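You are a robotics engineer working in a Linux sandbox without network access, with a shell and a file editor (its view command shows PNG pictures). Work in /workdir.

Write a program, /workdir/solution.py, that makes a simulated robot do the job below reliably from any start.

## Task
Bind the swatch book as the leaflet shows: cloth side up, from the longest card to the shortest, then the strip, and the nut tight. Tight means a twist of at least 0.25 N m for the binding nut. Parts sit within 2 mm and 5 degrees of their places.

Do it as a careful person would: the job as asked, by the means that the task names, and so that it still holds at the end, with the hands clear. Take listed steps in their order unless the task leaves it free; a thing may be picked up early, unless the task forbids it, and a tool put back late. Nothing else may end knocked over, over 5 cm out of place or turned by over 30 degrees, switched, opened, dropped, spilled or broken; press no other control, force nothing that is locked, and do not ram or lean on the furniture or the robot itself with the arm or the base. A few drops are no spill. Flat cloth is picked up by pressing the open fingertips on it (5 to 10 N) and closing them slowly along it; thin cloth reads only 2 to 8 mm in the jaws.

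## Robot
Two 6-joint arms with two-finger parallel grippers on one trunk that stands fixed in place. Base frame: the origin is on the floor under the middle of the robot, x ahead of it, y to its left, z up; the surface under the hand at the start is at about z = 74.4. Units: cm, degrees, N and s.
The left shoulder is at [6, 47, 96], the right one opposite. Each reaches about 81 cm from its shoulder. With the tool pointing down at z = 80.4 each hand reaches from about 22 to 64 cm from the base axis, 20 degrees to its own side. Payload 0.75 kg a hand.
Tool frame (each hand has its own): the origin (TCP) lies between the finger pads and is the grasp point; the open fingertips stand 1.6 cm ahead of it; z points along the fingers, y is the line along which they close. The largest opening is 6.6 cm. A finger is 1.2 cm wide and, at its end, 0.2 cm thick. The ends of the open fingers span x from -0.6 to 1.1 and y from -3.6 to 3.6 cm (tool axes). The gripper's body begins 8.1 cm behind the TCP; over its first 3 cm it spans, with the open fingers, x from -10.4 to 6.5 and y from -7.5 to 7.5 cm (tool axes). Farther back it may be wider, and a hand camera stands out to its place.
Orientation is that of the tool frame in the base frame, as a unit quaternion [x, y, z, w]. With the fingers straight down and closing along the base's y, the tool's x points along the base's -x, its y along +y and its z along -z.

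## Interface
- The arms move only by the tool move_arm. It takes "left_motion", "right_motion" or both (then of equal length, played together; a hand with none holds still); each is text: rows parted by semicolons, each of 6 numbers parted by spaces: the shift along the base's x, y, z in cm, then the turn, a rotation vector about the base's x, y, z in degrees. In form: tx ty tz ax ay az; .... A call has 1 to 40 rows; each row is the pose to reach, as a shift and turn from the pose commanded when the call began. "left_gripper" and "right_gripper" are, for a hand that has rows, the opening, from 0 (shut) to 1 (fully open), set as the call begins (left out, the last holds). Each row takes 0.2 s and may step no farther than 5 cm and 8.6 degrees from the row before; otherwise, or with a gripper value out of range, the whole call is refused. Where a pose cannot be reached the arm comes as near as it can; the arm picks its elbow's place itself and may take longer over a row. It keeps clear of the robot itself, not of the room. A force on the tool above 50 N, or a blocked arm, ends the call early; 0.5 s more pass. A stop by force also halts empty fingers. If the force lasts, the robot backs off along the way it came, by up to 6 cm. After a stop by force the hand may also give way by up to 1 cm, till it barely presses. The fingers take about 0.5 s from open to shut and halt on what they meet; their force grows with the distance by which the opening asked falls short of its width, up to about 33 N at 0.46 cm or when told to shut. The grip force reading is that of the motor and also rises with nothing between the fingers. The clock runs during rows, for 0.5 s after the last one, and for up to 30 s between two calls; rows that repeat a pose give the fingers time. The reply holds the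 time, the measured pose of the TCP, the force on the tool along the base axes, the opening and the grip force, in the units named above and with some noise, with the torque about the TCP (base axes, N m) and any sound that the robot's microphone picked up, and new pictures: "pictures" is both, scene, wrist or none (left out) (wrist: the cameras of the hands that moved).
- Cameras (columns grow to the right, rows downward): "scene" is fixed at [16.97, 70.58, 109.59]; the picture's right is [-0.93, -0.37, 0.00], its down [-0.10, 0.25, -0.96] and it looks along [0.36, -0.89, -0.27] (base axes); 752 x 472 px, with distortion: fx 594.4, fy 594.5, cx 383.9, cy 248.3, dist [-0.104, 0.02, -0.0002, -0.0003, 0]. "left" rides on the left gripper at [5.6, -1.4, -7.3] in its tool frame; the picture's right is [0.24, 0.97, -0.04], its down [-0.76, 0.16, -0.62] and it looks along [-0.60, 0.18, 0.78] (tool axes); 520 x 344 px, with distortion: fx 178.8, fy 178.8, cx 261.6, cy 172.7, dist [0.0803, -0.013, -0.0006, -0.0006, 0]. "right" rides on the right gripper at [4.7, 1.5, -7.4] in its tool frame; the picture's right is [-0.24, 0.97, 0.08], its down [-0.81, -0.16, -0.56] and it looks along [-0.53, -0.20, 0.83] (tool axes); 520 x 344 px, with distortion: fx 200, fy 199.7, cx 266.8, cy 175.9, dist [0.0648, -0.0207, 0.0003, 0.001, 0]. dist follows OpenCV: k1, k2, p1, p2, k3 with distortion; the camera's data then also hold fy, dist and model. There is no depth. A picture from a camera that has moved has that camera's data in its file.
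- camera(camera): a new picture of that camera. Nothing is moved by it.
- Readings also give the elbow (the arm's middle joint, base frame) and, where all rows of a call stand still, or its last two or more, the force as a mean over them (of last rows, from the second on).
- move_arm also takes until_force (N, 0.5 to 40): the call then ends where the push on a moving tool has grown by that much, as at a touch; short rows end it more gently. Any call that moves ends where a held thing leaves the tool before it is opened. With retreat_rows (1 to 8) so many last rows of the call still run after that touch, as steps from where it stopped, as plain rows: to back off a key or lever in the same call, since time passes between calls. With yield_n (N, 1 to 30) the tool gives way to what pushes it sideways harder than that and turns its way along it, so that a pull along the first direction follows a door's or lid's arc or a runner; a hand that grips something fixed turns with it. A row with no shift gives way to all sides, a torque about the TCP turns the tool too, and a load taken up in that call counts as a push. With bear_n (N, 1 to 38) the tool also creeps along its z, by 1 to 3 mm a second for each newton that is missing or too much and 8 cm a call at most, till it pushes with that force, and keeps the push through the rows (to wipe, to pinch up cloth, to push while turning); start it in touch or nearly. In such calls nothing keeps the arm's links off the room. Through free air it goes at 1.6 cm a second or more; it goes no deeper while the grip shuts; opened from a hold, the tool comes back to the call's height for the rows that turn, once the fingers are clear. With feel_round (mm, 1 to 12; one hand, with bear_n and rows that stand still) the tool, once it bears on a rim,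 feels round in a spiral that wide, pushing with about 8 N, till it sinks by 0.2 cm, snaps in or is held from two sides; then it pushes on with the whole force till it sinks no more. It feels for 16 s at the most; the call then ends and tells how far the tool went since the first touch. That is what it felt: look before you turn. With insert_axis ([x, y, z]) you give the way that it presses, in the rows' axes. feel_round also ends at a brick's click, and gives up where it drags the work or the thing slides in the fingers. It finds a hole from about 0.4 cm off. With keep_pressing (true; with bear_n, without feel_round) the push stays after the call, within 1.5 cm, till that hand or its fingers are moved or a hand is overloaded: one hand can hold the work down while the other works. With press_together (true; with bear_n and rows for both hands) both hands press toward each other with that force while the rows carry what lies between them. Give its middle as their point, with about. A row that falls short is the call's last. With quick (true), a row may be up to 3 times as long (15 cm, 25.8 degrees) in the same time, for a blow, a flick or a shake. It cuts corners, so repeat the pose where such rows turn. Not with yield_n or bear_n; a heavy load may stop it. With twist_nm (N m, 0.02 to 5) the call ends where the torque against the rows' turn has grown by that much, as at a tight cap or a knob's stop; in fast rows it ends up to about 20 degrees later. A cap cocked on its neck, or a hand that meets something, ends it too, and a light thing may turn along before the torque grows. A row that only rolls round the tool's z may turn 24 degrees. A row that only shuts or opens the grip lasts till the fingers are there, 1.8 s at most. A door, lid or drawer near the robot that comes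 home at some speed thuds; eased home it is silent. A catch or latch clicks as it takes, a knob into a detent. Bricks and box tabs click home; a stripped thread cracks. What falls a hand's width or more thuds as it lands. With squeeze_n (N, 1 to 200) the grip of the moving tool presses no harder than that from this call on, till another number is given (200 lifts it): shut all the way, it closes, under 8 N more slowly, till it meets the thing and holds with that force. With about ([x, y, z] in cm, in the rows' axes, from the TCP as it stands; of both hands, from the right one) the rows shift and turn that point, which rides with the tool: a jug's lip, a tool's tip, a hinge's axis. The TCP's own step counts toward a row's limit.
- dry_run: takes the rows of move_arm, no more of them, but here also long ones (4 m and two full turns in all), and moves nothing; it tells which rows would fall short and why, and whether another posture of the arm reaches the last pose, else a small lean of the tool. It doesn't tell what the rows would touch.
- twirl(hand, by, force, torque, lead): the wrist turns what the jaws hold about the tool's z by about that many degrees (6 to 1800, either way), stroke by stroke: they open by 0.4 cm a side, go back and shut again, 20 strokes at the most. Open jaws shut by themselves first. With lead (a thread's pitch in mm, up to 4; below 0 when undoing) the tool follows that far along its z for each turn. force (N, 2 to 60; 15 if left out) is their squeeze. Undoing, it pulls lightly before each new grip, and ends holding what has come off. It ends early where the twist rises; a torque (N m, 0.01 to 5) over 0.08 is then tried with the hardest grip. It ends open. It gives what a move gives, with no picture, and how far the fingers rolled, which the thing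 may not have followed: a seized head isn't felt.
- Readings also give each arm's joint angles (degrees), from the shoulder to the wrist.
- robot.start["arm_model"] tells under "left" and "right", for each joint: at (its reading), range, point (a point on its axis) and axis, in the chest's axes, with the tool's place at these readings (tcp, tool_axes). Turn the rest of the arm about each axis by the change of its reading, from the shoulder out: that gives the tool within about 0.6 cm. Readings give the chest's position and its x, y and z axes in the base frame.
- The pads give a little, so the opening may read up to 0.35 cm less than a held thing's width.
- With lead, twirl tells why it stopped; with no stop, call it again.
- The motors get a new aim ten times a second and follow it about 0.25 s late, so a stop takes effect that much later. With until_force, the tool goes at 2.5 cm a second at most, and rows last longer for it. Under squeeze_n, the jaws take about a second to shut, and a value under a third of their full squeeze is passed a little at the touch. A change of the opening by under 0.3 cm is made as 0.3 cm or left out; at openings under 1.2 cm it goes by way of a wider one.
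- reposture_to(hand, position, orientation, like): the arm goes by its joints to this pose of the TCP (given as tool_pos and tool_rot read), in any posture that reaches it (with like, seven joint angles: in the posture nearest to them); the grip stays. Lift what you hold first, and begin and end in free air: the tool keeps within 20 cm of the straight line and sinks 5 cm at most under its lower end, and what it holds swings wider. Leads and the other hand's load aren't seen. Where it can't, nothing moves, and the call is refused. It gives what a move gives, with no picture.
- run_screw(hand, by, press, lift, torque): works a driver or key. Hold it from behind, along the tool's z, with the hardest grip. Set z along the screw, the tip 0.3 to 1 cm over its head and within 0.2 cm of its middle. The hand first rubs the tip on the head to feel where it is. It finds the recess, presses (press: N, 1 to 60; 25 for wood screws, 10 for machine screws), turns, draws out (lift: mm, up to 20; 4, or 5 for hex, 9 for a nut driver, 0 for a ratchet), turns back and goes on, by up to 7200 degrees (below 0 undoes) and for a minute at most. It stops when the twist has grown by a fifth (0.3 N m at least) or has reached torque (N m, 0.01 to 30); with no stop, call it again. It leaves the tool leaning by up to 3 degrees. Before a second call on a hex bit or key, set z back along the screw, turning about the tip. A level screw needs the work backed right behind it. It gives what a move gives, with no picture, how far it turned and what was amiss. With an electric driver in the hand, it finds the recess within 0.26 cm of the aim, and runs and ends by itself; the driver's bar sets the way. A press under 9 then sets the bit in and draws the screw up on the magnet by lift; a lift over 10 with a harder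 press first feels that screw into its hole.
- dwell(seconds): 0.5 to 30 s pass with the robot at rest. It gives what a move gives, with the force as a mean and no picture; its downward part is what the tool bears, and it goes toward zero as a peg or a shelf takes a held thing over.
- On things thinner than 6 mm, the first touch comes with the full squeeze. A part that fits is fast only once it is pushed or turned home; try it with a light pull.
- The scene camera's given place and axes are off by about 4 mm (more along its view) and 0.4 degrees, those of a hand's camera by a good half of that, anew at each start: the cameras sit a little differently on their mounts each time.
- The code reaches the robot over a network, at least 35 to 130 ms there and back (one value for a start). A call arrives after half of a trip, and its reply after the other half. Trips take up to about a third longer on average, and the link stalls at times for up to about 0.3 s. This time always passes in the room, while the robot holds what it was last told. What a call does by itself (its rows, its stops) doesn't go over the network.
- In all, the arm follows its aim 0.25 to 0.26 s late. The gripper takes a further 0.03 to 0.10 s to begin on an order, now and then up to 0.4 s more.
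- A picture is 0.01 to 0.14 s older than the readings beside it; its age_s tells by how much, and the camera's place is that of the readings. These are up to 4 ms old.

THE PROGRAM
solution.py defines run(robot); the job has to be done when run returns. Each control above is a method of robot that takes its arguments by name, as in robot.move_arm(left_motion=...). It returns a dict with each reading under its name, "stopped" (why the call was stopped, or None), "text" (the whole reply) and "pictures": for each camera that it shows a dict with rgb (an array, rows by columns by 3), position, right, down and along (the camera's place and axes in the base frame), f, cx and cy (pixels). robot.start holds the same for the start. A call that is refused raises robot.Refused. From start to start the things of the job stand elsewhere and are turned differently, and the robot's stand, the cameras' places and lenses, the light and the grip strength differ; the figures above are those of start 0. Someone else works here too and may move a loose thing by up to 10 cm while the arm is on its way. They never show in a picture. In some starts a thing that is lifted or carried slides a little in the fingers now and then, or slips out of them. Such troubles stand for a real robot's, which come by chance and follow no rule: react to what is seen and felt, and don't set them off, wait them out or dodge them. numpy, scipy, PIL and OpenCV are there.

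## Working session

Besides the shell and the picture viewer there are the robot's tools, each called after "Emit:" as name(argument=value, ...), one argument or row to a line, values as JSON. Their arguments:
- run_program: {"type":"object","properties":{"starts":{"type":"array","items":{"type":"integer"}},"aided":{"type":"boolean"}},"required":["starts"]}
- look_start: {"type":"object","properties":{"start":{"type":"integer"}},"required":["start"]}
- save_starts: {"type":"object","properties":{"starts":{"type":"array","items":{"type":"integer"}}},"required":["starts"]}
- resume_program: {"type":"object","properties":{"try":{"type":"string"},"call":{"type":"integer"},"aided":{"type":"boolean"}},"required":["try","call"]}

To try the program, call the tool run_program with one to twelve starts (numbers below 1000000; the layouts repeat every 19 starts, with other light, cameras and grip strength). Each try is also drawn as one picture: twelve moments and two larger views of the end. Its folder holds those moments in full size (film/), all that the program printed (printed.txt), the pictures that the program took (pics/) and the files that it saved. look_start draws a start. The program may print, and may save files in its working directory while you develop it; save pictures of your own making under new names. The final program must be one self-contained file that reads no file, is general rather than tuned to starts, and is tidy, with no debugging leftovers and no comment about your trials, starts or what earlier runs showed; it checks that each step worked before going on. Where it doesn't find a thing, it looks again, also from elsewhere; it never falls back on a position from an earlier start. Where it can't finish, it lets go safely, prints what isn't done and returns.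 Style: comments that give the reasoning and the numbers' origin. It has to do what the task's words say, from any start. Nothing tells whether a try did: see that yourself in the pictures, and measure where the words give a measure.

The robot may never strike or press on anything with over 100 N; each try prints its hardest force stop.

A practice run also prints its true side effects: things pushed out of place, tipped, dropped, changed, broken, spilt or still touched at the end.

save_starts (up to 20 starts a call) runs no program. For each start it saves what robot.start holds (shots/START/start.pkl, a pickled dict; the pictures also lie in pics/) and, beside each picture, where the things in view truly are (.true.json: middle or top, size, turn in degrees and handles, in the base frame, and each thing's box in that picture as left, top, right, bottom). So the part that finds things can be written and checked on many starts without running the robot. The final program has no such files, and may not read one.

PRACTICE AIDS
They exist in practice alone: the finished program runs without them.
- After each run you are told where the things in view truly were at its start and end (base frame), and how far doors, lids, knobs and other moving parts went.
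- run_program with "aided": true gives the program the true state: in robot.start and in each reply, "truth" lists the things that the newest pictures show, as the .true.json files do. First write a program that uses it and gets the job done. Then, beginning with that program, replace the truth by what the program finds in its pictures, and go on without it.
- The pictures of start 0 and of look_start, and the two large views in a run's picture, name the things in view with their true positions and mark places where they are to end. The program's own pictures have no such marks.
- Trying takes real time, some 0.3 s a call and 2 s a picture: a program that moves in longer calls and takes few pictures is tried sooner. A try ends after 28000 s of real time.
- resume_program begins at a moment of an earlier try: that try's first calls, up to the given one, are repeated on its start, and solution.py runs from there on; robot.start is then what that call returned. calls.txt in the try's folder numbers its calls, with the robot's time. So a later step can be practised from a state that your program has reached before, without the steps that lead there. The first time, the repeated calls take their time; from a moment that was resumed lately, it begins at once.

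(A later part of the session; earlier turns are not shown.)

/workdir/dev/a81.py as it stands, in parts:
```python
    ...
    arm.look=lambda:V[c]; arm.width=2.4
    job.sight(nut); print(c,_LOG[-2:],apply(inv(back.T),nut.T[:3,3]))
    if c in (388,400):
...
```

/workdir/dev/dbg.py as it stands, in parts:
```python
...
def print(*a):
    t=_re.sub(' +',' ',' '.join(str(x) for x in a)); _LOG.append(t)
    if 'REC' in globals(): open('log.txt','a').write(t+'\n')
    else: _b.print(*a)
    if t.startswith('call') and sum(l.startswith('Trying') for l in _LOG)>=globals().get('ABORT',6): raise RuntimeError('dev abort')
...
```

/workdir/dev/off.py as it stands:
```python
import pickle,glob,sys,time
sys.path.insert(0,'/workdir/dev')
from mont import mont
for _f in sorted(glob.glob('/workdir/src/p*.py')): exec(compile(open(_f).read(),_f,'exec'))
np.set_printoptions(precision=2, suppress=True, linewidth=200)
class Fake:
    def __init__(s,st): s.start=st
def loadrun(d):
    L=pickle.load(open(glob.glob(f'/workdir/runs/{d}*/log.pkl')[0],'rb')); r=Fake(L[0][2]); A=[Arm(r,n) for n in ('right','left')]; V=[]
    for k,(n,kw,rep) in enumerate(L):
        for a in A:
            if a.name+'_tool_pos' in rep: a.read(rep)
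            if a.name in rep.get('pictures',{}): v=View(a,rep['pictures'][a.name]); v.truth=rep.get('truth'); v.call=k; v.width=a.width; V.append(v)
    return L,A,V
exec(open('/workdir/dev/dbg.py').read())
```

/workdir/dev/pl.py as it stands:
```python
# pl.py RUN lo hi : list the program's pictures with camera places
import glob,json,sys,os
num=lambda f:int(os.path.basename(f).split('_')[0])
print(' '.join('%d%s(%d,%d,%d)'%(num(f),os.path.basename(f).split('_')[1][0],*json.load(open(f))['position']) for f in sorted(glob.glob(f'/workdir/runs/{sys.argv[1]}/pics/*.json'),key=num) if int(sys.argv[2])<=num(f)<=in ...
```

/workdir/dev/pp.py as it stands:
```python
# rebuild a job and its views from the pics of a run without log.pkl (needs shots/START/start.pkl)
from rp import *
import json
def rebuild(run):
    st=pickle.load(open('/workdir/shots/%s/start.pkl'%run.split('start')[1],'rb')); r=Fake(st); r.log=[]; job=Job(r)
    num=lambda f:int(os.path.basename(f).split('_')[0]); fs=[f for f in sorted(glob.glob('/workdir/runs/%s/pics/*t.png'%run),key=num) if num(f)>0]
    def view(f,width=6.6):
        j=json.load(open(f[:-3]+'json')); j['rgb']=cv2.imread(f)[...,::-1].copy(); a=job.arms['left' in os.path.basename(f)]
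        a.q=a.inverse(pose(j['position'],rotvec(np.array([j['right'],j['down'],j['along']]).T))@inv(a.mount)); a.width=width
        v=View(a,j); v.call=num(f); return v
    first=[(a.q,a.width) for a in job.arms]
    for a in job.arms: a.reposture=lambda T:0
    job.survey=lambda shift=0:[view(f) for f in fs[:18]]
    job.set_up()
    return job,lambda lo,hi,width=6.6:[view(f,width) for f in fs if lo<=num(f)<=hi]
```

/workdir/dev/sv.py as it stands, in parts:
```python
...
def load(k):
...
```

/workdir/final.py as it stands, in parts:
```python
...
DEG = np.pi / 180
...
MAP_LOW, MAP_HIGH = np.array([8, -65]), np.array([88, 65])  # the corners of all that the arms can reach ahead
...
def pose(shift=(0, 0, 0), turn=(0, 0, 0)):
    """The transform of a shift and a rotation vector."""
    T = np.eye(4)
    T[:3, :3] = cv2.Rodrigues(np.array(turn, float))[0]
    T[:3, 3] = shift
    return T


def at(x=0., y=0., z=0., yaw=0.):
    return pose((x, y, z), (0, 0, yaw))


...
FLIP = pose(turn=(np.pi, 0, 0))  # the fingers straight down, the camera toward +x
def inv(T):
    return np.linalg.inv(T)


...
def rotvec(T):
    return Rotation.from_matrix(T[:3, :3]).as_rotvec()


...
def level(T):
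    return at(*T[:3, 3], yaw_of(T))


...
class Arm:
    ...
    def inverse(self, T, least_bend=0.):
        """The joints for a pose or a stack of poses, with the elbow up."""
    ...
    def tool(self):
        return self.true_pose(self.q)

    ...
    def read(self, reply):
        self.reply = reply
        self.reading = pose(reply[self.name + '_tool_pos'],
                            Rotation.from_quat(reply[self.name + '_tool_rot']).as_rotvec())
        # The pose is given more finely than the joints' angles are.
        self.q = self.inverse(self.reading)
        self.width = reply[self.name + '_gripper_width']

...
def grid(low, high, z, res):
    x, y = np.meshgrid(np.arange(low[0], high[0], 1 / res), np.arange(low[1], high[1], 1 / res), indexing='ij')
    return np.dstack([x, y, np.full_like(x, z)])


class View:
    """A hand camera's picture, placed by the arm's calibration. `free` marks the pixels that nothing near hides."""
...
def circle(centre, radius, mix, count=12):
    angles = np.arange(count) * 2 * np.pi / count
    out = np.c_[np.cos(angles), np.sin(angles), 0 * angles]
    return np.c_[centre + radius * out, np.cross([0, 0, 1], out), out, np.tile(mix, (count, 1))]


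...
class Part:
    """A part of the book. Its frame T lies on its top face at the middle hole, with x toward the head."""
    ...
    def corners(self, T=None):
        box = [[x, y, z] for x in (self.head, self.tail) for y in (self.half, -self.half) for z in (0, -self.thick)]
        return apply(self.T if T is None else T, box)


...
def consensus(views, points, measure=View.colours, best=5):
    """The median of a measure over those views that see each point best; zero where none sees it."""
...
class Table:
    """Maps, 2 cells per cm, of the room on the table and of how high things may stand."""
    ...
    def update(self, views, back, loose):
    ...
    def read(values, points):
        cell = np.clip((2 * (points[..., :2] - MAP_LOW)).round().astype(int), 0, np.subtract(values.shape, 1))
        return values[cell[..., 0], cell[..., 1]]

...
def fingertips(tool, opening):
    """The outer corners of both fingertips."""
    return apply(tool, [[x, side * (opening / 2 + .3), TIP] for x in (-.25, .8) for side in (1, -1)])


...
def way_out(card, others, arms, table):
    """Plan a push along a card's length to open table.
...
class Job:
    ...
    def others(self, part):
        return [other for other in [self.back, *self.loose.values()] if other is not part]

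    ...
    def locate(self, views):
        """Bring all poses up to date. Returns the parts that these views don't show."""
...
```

View /workdir/v/a.png

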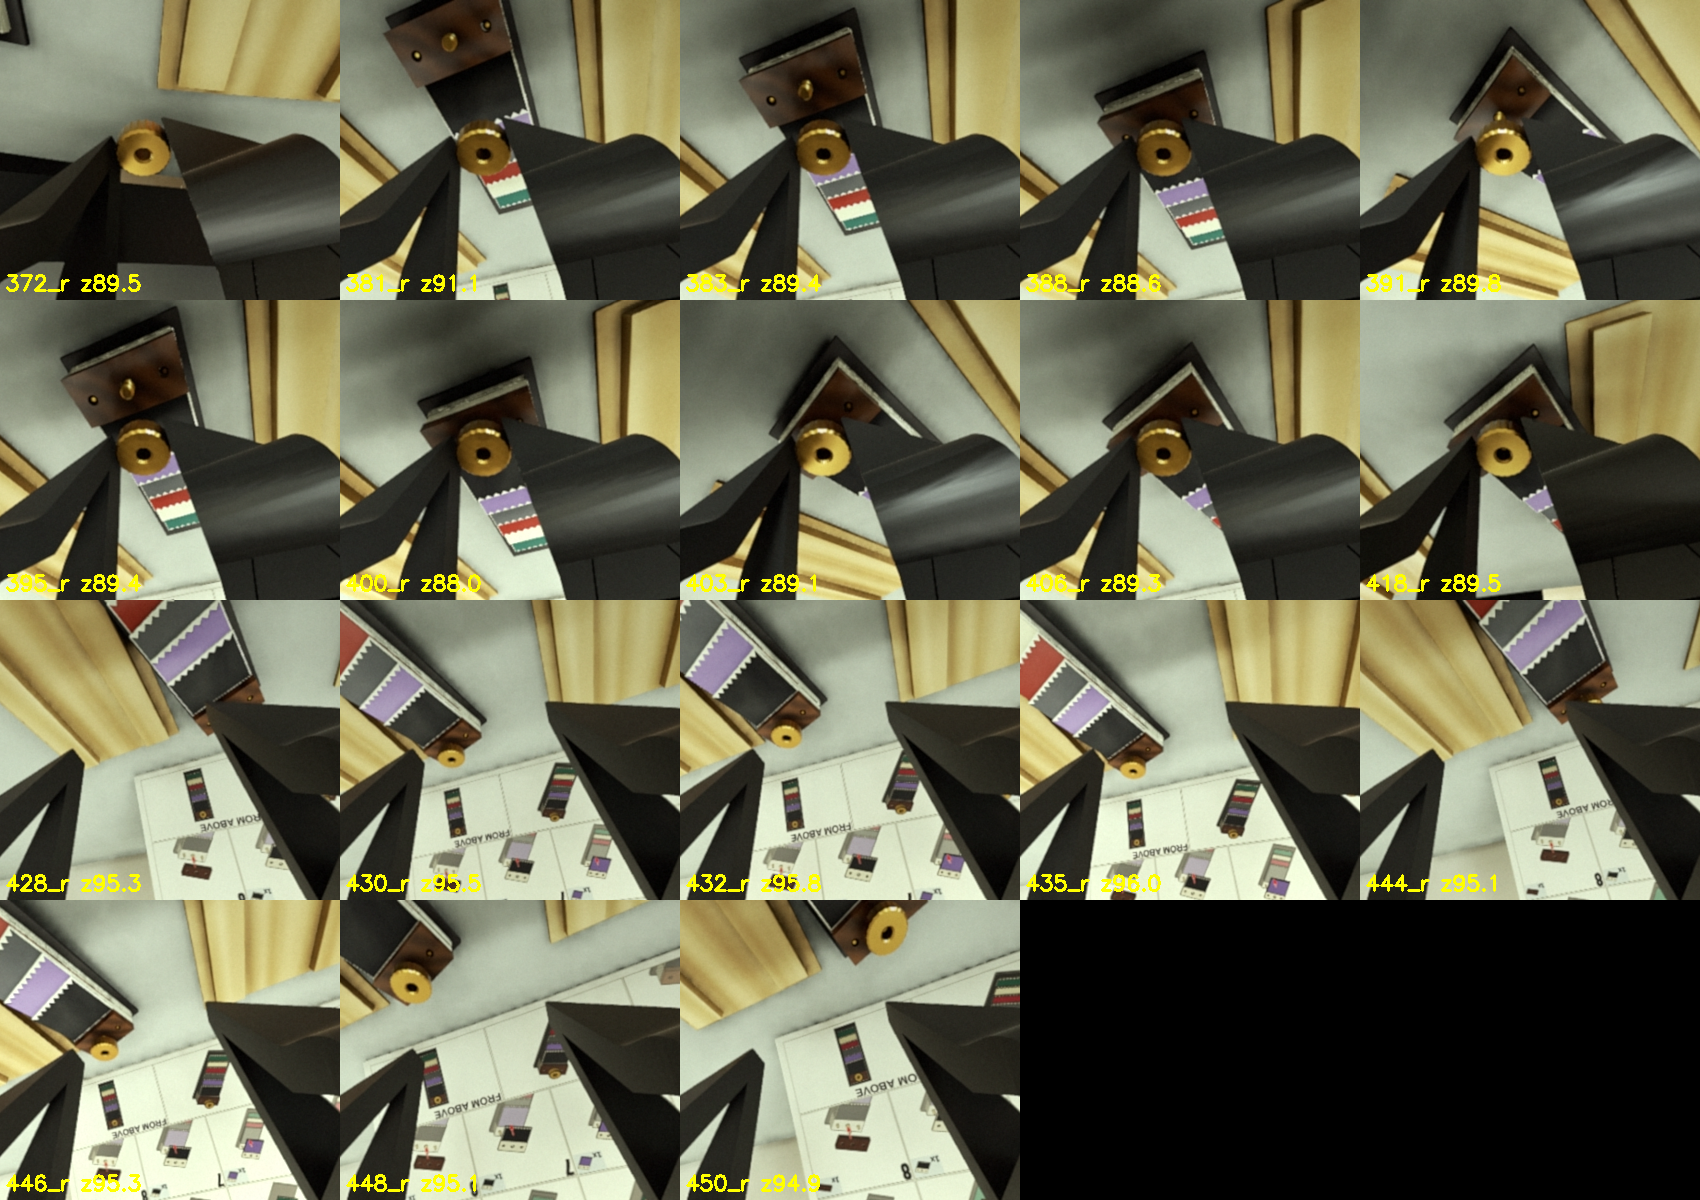

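```bash
cd /workdir/dev; sed -i 's/_LOG\[-2:\],//' a81.py; python3 a81.py 2>&1 | tail -20
```

```text
back [(0.28, np.float64(1.054))]
[  27.23   -5.86   75.43   -0.37    0.06 -179.37] 0.8133407442282814
  hand [-0.14  0.03  0.23  0.16 -0.08 -0.01] 0.78 2.4
  track back [-0.01 -0.01  0.02 -0.02] 0.86
381 [-3.77 -0.17  8.1 ]
  hand [-0.01  0.   -0.04 -0.   -0.    0.  ] 0.92 2.4
  track back [ 0.01  0.01 -0.    0.03] 0.90
383 [-1.94 -0.13  6.35]
  hand [-0.01  0.    0.02 -0.    0.    0.  ] 0.82 2.4
  track back [-0.02 -0.04 -0.01 -0.1 ] 0.83
388 [-0.07 -0.15  5.57]
pull [ 0.1  -0.    1.13] [ 0.09 -0.01  1.13] [(array([ 0.01, -0.02,  0.04, -0.02,  0.36, -0.05]), np.float64(0.91)), (array([ 0.05, -0.03,  0.32,  0.57, -0.15,  0.09]), np.float64(0.88))]
  hand [-0.01 -0.01 -0.05 -0.   -0.    0.  ] 0.91 2.4
  track back [ 0.   -0.02  0.    0.02] 0.88
395 [-1.97  0.    6.31]
  hand [-0.01  0.01  0.03 -0.    0.    0.  ] 0.87 2.4
  track back [-0.09  0.02 -0.01 -0.01] 0.80
400 [ 0.15 -0.04  4.96]
pull [0.02 0.06 1.04] [-0.    0.05  1.04] [(array([ 0.2 ,  0.09,  0.1 , -0.05, -0.52,  0.12]), np.float64(0.74)), (array([0.3 , 0.03, 1.06, 0.31, 0.04, 0.47]), np.float64(0.8))]
```

```bash
cd /workdir; ls -la runs/*/log.pkl | wc -l; du -sh runs; cat > dev/a82.py <<'E'
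import pickle,glob,re,collections
C=collections.Counter(); ex={}
for f in sorted(glob.glob('/workdir/runs/*/log.pkl'))[-30:]:
    try: L=pickle.load(open(f,'rb'))
    except Exception as e: continue
    for k,(n,kw,r) in enumerate(L):
        for l in str(r.get('text','')).split('\n'):
            key=re.sub(r'[-\d.]+','#',l)[:70]
            if re.match(r'(left|right)_|clock|chest',key): continue
            C[key]+=1; ex.setdefault(key,(f[14:28],k,l[:300]))
for k,c in C.most_common(25): print(c,ex[k])
E
python3 dev/a82.py
```

```text
103
12G	runs
10631 ('037_start11/lo', 3, "right joints allow a turn about the tool's z of: [140.0, -200.0]")
8187 ('037_start11/lo', 25, "left joints allow a turn about the tool's z of: [200.0, -140.0]")
574 ('037_start15/lo', 407, 'stops so far: 1')
7 ('037_start11/lo', 150, 'stopped in row 5 (right hand): the held thing left the tool; the commanded pose is now the measured one')
4 ('037_start11/lo', 413, 'stopped in row 5 (left hand): the held thing left the tool; the commanded pose is now the measured one')
3 ('037_start15/lo', 407, "stopped in row 8 (right hand): the arm was blocked (arm near the robot's body); the commanded pose is now the measured one")
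3 ('054_start66/lo', 99, 'the left upper arm leant on something, up to 6 N')
2 ('038_start75/lo', 66, "right hand out of reach, approached as far as the arm can: row 2 (row 2: the arm would meet the robot's body; short by 0.6 cm and 0.0 degrees)")
2 ('053_start100/l', 1, 'taken')
1 ('054_start66/lo', 107, 'heard: thud')
```

View /workdir/runs/057_start105/film.png

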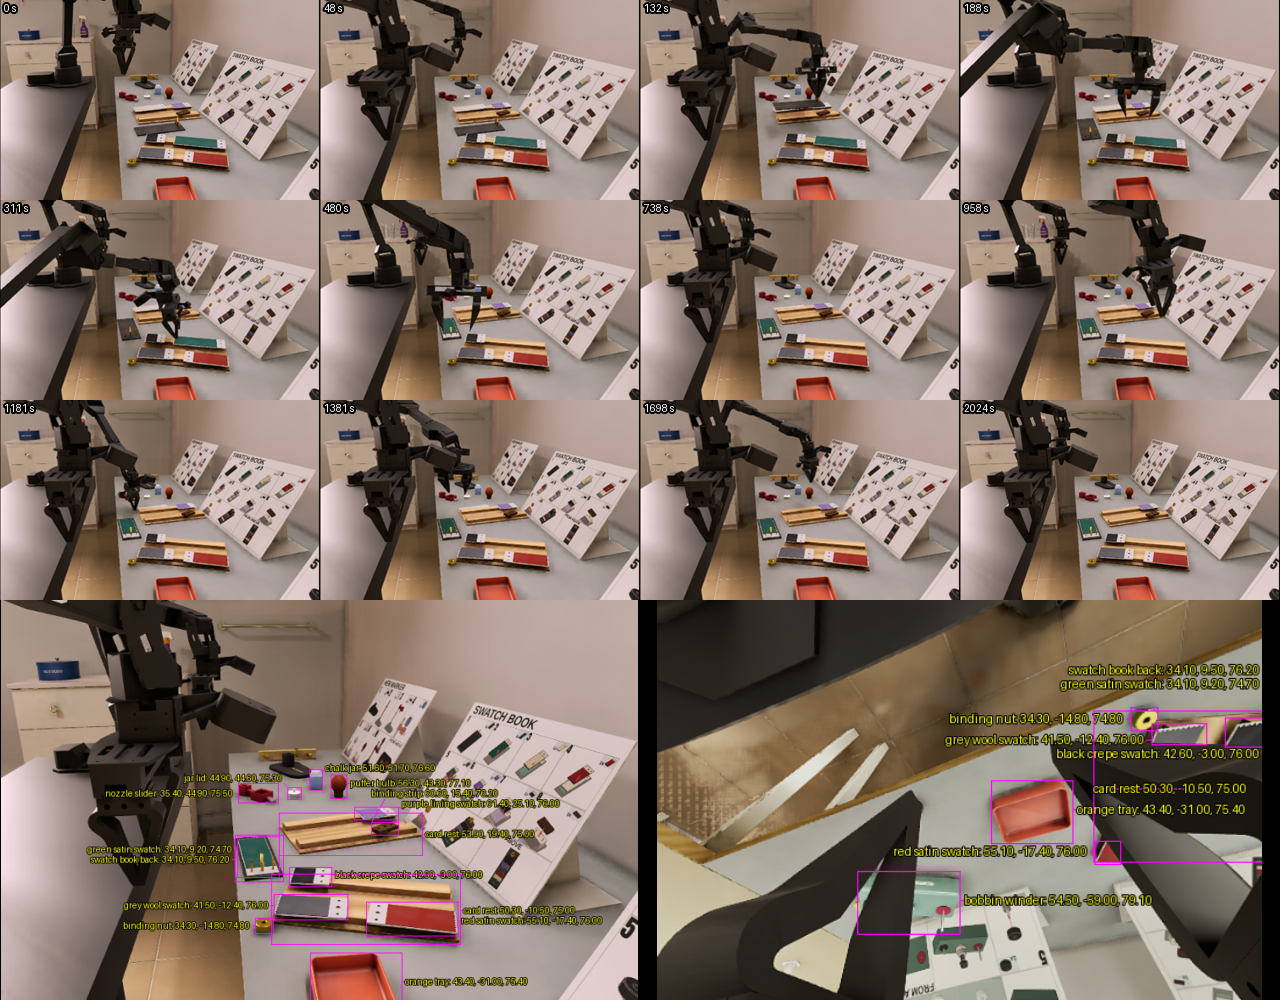

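```bash
cd /workdir/dev; python3 pl.py 057_start105 200 1200 | tr ' ' '\n' | awk -F'[,)]' '$3<93' | tr '\n' ' '; df -h /workdir | tail -1
cat > pk.py <<'E'
# pk.py RUN n n ... : montage of chosen pictures (whole), 3 a row
import glob,cv2,numpy as np,sys
ims=[]
for n in sys.argv[2:]:
    im=cv2.imread(glob.glob('/workdir/runs/%s/pics/%03d_*t.png'%(sys.argv[1],int(n)))[0]); cv2.putText(im,n,(5,335),0,.7,(0,255,255),2); ims.append(im)
ims+=[ims[0]*0]*(-len(ims)%3)
cv2.imwrite('/workdir/v/a.png',np.vstack([np.hstack(ims[i:i+3]) for i in range(0,len(ims),3)]))
E
```

```text
201r(56,-39,87) 210r(63,-25,88) 212r(63,-26,85) 214r(63,-26,83) 219r(63,-26,88) 227r(34,0,89) 229r(34,-1,87) 234r(34,-3,86) 242r(34,-3,88) 244r(32,-8,89) 254l(53,29,90) 256l(53,29,87) 258l(53,29,85) 329l(53,33,88) 331l(53,33,86) 333l(53,33,84) 405l(33,28,89) 408l(33,28,85) 410l(33,28,84) 475l(40,30,86) 560l(54,34,88) 562l(54,34,85) 564l(54,34,83) 635l(41,28,89) 637l(40,28,86) 639l(41,28,84) 707l(31,24,85) 788l(35,26,88) 790l(35,26,85) 792l(35,26,84) 857l(55,34,88) 859l(55,34,85) 861l(55,34,83) 929l(56,33,88) 931l(56,34,85) 934l(56,33,84) 1005l(33,23,85) 1184l(47,7,88) 1186l(46,7,85) 1188l(47,7,84) /dev/vda        252G   15G   68G  18% /
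```

```bash
cd /workdir/dev; python3 pk.py 057_start105 254 329 333 405 410 475 560 635 707 788 929 1184
```

```text
(no output)
```

View /workdir/v/a.png

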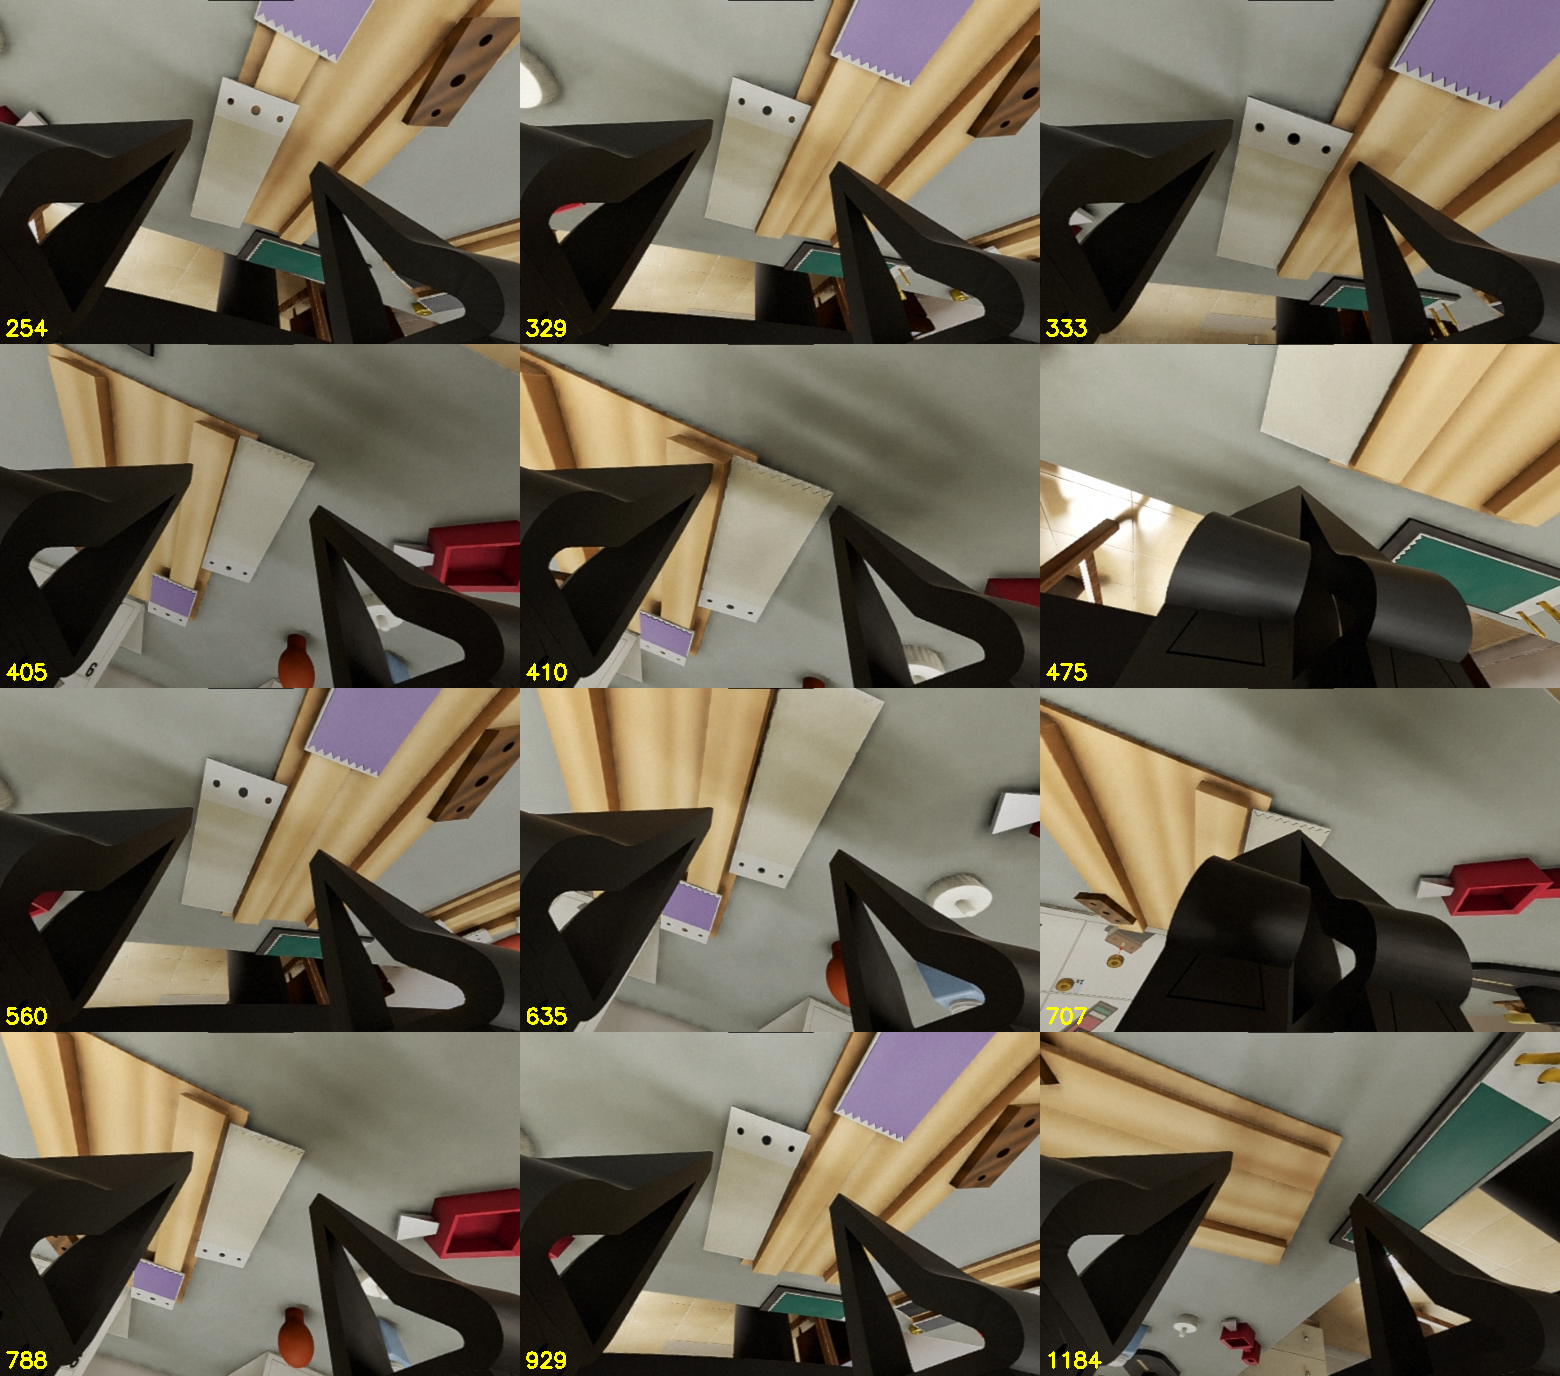

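```bash
cd /workdir/dev; cat > a83.py <<'E'
from pp import *
job,views=rebuild('057_start105')
back=job.back; p=job.loose.pop('card 1'); p.height=p.thick; back.layers.append(p)
card=job.loose['card 2']; print(job.table.z,six(card.T),card.pale)
import os; os.chdir('/workdir/v')
S=[]
for lo,hi in ((265,325),(340,400),(415,472),(645,705)):
    V=views(lo,hi); m=job.locate(V); print([p.name for p in m],six(card.T),six(inv(level(card.T))@card.T)[3:],card.share,card.corners()[:,2]-job.table.z)
    job.table.update(V,back,job.others(back))
    S.append(pickle.dumps(([(a.errors,a.balance,a.mount) for a in job.arms],{k:v for k,v in back.__dict__.items() if k!='layers'},[l.__dict__ for l in back.layers],{k:p.__dict__ for k,p in job.loose.items()},job.table.__dict__)))
pickle.dump(S,open('/workdir/v/s105.pkl','wb'))
E
python3 a83.py 2>&1 | tail -30; cat a80.py | cut -c1-250; tail -3 x5.py | cut -c1-150; grep -o "}}).*" x5.py | tail -c 200
```

```text
back [(0.29, np.float64(0.986))]
74.0684439415689 [49.88 26.72 76.03  0.    0.   10.6 ] True
  book 0.70 0.96 [ 34.96   2.23  74.52  -0.16  -0.44 -83.58]
  book 0.64 0.62 [33.34 16.56 74.49 -0.29  0.38 96.46]
  book 0.41 0.05 [ 45.56   8.35  74.46   0.     0.01 -12.9 ]
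  book 0.40 0.08 [ 44.9   10.59  74.46  -0.01  -0.07 -15.43]
  book 0.23 0.06 [43.57 -9.52 74.46  0.   -0.04 48.87]
search back [ 34.96   2.23  74.52  -0.16  -0.44 -83.58] 0.01
search card 2 [49.46 30.56 74.71 -6.55 -0.71  8.45] 0.89
[] [49.46 30.56 74.71 -6.55 -0.71  8.45] [-6.58 -0.22  0.01] 0.8854349937564333 [ 0.33  0.04  0.97  0.67  0.28 -0.01  0.91  0.62]
[] [ 49.9   30.46  74.74 -12.58  -0.75   7.88] [-12.6    0.12  -0.01] 0.8794127350486706 [ 0.07 -0.22  1.27  0.98  0.1  -0.19  1.3   1.01]
[] [ 50.3   30.21  74.73 -11.77  -0.84   7.91] [-11.79  -0.02   0.  ] 0.9135236331244936 [ 0.1  -0.19  1.23  0.94  0.09 -0.2   1.22  0.93]
search card 2 [51.8  30.51 74.61 -6.99 -0.91 10.54] 0.99
[] [51.8  30.51 74.61 -6.99 -0.91 10.54] [-7.04 -0.27  0.02] 0.9864289865945088 [ 0.21 -0.08  0.89  0.59  0.14 -0.15  0.82  0.53]
from pp import *
import off
off.snap=lambda *a:None
job,views=rebuild('050_start100')
back=job.back; bind(job,3)
for n in ORDER[:3]: job.loose.pop(n)
back.T=at(33.2,-11.3,back.T[2,3],84*DEG)@at(7.3*back.scale)
V=views(274,325); back.T=refit(back,back.T,nearest_views(V,back.T[:3,3],4),LYING)[0]
print([p.name for p in job.locate(V)]); job.table.update(V,back,job.others(back))
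c=job.loose['card 4']; print(six(c.T),job.table.z,c.corners()[:,2]-job.table.z)
t0=time.time(); arm,start,way=way_out(c,job.others(c),job.arms,job.table); print(arm.name,six(start),way,time.time()-t0)
P=grid(MAP_LOW,MAP_HIGH,job.table.z,8); im=np.clip(consensus(V,P),0,255).astype(np.uint8)
im[job.table.read(job.table.room,P)<0,0]=255
px=lambda X:((X[...,:2]-MAP_LOW)*8)[...,::-1].astype(np.int32)
for T,col in ((c.T,(0,255,0)),(at(*way)@c.T,(0,0,255))): cv2.polylines(im,[px(c.corners(T)[[0,2,6,4]])],True,col,1)
cv2.circle(im,tuple(map(int,px(fingertips(start,0).mean(0)))),4,(0,255,0),-1)
cv2.imwrite('/workdir/v/a.png',im[::-1,::-1,::-1])
import base64,zlib
dd=lambda p:{**p.__dict__,'layers':[]}
st=([(a.errors,a.balance,a.mount) for a in job.arms],dd(back),[dd(p) for p in back.layers],{k:dd(p) for k,p in job.loose.items()},job.table.__dict__)
open('x5.py','w').write('''
import base64,zlib,pickle
_ST=pickle.loads(zlib.decompress(base64.b64decode(%r)))
def _run(self):
    E,b,ly,lo,tb=_ST
    def mk(d): p=Part('back',1,None); p.__dict__.update(d); return p
    for a,e in zip(self.arms,E): a.errors,a.balance,a.mount=e; a.reposture(a.reading)
    self.back=mk(b); self.back.layers=[mk(d) for d in ly]; self.loose={k:mk(v) for k,v in lo.items()}; self.table=Table.__new__(Table); self.table.__dict__.update(tb)
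    part=self.loose['card 4']; part.height=part.thick+self.back.stack
    self.persist(part,self.add)
Job.run=_run
_init=Job.__init__
def _i(self,robot):
    st=dict(robot.start); P={}
    for n in ('left','right'): r=robot.camera(camera=n); P.update(r['pictures'])
    st['pictures']=P; st.setdefault('arm_model',%r); robot.start=st; _init(self,robot)
Job.__init__=_i
'''%(base64.b64encode(zlib.compress(pickle.dumps(st))),job.robot.start['arm_model']))
    for n in ('left','right'): r=robot.camera(camera=n); P.update(r['pictures'])
    st['pictures']=P; st.setdefault('arm_model',{'left': {'at': [54.5, 29.98, 0.0, 51.41, 0.13, 100.0, 54.23], 'range': [[-175.0, 175.0], [-104.0, 70.
Job.__init__=_i
}}); robot.start=st; _init(self,robot)
```

```bash
cd /workdir/dev; for r in 473,505 705,730; do sed -n ${r}p ../runs/057_start105/calls.txt | tr '\n' ';' | sed 's/ s move_arm//g'; echo; done; cat > st.py <<'E'
from pp import *
def restore(start,blob):
    st=pickle.load(open('/workdir/shots/%s/start.pkl'%start,'rb')); r=Fake(st); r.log=[]; job=Job(r)
    E,b,ly,lo,tb=pickle.loads(blob)
    def mk(d): p=Part('back',1,None); p.__dict__.update(d); return p
    for a,e in zip(job.arms,E): a.errors,a.balance,a.mount=e
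    job.back=mk(b); job.back.layers=[mk(d) for d in ly]; job.loose={k:mk(v) for k,v in lo.items()}; job.table=Table.__new__(Table); job.table.__dict__.update(tb)
    return job
def pics(job,run,lo,hi,width=6.6):
    num=lambda f:int(os.path.basename(f).split('_')[0]); out=[]
    for f in sorted(glob.glob('/workdir/runs/%s/pics/*t.png'%run),key=num):
        if lo<=num(f)<=hi:
            j=json.load(open(f[:-3]+'json')); j['rgb']=cv2.imread(f)[...,::-1].copy(); a=job.arms['left' in os.path.basename(f)]
            a.q=a.inverse(pose(j['position'],rotvec(np.array([j['right'],j['down'],j['along']]).T))@inv(a.mount)); a.width=width
            v=View(a,j); v.call=num(f); out.append(v)
    return out
E
cat > a84.py <<'E'
from st import *
S=pickle.load(open('/workdir/v/s105.pkl','rb'))
for k,call in ((2,475),(3,707)):
    job=restore(105,S[k]); c=job.loose['card 2']
    v=pics(job,'057_start105',call,call,0)[0]; print('was',six(inv(level(c.T))@v.tool@FLIP),fingertips(v.tool,0)[:,2]-job.table.z,fingertips(v.tool,0).mean(0),v.q/DEG)
    arm,start,way=way_out(c,job.others(c),job.arms,job.table); print(arm.name,six(inv(level(c.T))@start@FLIP),way)
V=pics(job,'057_start105',645,705)
P=grid(MAP_LOW,MAP_HIGH,job.table.z,8); im=np.clip(consensus(V,P),0,255).astype(np.uint8)
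im[job.table.read(job.table.room,P)<0,0]=255
px=lambda X:((X[...,:2]-MAP_LOW)*8)[...,::-1].astype(np.int32)
for T,col in ((c.T,(0,255,0)),(at(*way)@c.T,(0,0,255))): cv2.polylines(im,[px(c.corners(T)[[0,2,6,4]])],True,col,1)
cv2.circle(im,tuple(map(int,px(fingertips(start,0).mean(0)))),4,(0,255,0),-1)
cv2.imwrite('/workdir/v/a.png',im[::-1,::-1,::-1][100:560,:620])
E
python3 a84.py
```

```text
473 841.5;474 843.8;475 844.6;476 846.6;477 847.4;478 849.9;479 850.7;480 853.4;481 854.2;482 858.8;483 859.6;484 862.9;485 863.7;486 865.9;487 868.2;488 870.2;489 872.4;490 873.5;491 874.3;492 876.3;493 877.1;494 879.4;495 880.2;496 882.5;497 883.3;498 885.5;499 886.3;500 888.8;501 889.6;502 892.2;503 893.1;504 897.9;505 898.8;
705 1236.0;706 1238.0;707 1240.1;708 1242.4;709 1243.5;710 1244.3;711 1246.4;712 1247.2;713 1249.5;714 1250.3;715 1252.5;716 1253.4;717 1255.4;718 1256.2;719 1258.7;720 1259.5;721 1262.1;722 1263.0;723 1267.6;724 1268.4;725 1271.7;726 1272.5;727 1281.8;728 1284.0;729 1286.3;730 1288.6;
was [-14.72  -0.13   4.59   0.18   0.11  -0.07] [3.65 3.65 3.65 3.65] [36.01 28.09 77.72] [-32.61  19.77 119.7    0.14  40.51 137.74]
way out [(np.float64(1.6), 'left', array([16.,  2.,  0.])), (np.float64(1.6), 'left', array([16.,  2.,  0.]))]
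left [-14.71   0.     0.74  -0.     0.     0.  ] [15.85  2.21  0.  ]
was [-14.32  -0.15   4.93 -18.62  -0.24 179.  ] [3.95 3.95 3.74 3.74] [37.8  27.76 77.91] [-35.97  18.65 122.35  16.56  31.7  -61.68]
way out [(np.float64(1.6), 'left', array([16.,  3.,  0.])), (np.float64(1.6), 'left', array([16.,  3.,  0.]))]
left [-14.71   0.     0.91  -0.    -0.     0.  ] [15.73  2.93  0.  ]
```

View /workdir/v/a.png

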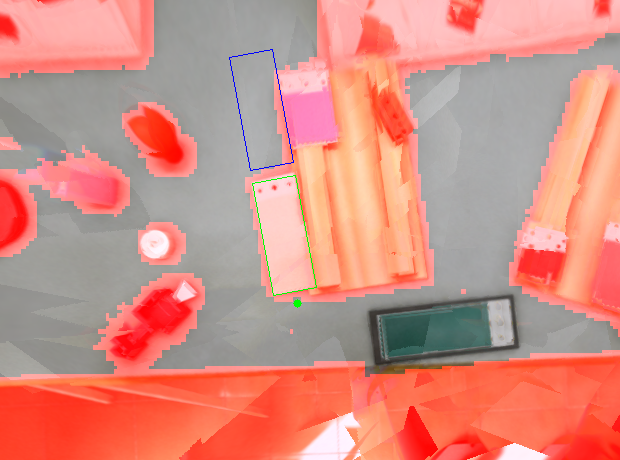

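```bash
cd /workdir/dev; python3 - <<'E'
L=[l.split() for l in open('../runs/057_start105/calls.txt')]
R=[i for i,l in enumerate(L) if 'repost' in l[3] and 'repost' not in L[i-1][3]]
print([L[i][0] for i in R])
for i in (R[5],R[8]):
    print(L[i][:2],' '.join('%.1f'%(float(L[k][1])-float(L[k-1][1])) for k in range(i-26,i+1)))
E
ls ../runs/057_start105/film
```

```text
['1', '90', '230', '301', '374', '451', '522', '595', '674', '744', '811', '882', '1131']
['451', '808.0'] 3.3 0.8 5.2 1.4 0.8 1.1 1.4 1.6 1.5 1.4 1.4 1.5 1.6 1.5 1.4 1.4 1.6 1.5 2.2 2.2 1.5 1.6 2.0 1.3 1.4 2.4 0.9
['674', '1186.0'] 5.0 2.2 2.2 2.2 1.5 0.8 1.0 1.4 1.7 1.6 1.4 1.5 1.6 1.6 1.6 1.5 1.6 1.7 1.6 2.2 2.3 1.6 1.8 1.2 1.4 2.4 0.9
00_0s.png
01_48s.png
02_132s.png
03_188s.png
04_311s.png
05_480s.png
06_738s.png
07_958s.png
08_1181s.png
09_1381s.png
10_1698s.png
11_2024s.png
```

```bash
cd /workdir; grep -n "def nut_angle" -A8 dev/*.py | cut -c1-200; grep -h "^ twists" runs/04[0-9]_*/log.txt runs/052*/log.txt | tail -30 | cut -c1-80
```

```text
dev/dbg.py:33:def nut_angle(robot):
dev/dbg.py-34-    for n,kw,r in robot.log[::-1]:
dev/dbg.py-35-        T={t['name']:t for t in r.get('truth',[])} if r['pictures'] else {}
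dev/dbg.py-36-        if 'binding nut' in T and 'swatch book back' in T: return 'angle before %d'%((T['swatch book back']['yaw']-T['binding nut']['yaw'])%360)
dev/dbg.py-37-def verdict(rec):
dev/dbg.py-38-    T={}
dev/dbg.py-39-    for n,kw,r in rec.log:
dev/dbg.py-40-        for t in r.get('truth',[]): T[t['name']]=t
dev/dbg.py-41-    o=''
 twists [0.2 0.15 0.13 0.27 0.37 0.33] 2.26 angle before 78
 twists [0.19 0.17 0.12 0.29 0.36 0.34] 2.23 angle before 79
 twists [0.22 0.21 0.12 0.28 0.4 0.39] 2.23 angle before 80
 twists brisk 2.23 angle before 80
 twists brisk 2.23 angle before 83
 twists brisk 2.23 angle before 83
 twists brisk 2.23 angle before 84
 twists [0.24 0.27 0.33 0.33 0.25 0.29] 2.53 angle before 343
 twists [0.26 0.33 0.43] 2.51 angle before 4
 twists [0.33 0.27 0.33 0.46] 2.51 angle before 13
 twists [0.23 0.35 0.36 0.39 0.38] 2.52 angle before 334
 twists [0.24 0.13 0.07 0.2 0.34 0.41] 2.52 angle before 356
 twists [0.27 0.24 0.1 0. 0.15 0.4 ] 2.52 angle before 0
 twists [0.33 0.24 0.16 0.05 0.12 0.4 ] 2.52 angle before 1
 twists [0.32 0.29 0.18 0.08 0.09 0.26] 2.5 angle before 1
 twists [0.31 0.26 0.22 0.09 0.01 0.27] 2.5 angle before 3
 twists brisk 2.52 angle before 3
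 twists brisk 2.52 angle before 9
 twists brisk 2.52 angle before 9
 twists brisk 2.52 angle before 9
 twists [0.18 0.25 0.31 0.3 0.32 0.31] 2.27 angle before 120
 twists [0.23 0.16 0.04 0.23 0.38 0.36] 2.24 angle before 146
 twists [0.28 0.27 0.09 0.09 0.21 0.32] 2.24 angle before 150
 twists [0.3 0.19 0.19 0.05 0.14 0.33] 2.24 angle before 151
 twists [0.36 0.35 0.25 0.09 0.11 0.13] 2.24 angle before 152
 twists [0.28 0.33 0.28 0.19 0.09 0.03] 2.24 angle before 156
 twists brisk 2.3 angle before 158
 twists brisk 2.3 angle before 169
 twists brisk 2.3 angle before 169
 twists brisk 2.3 angle before 169
```

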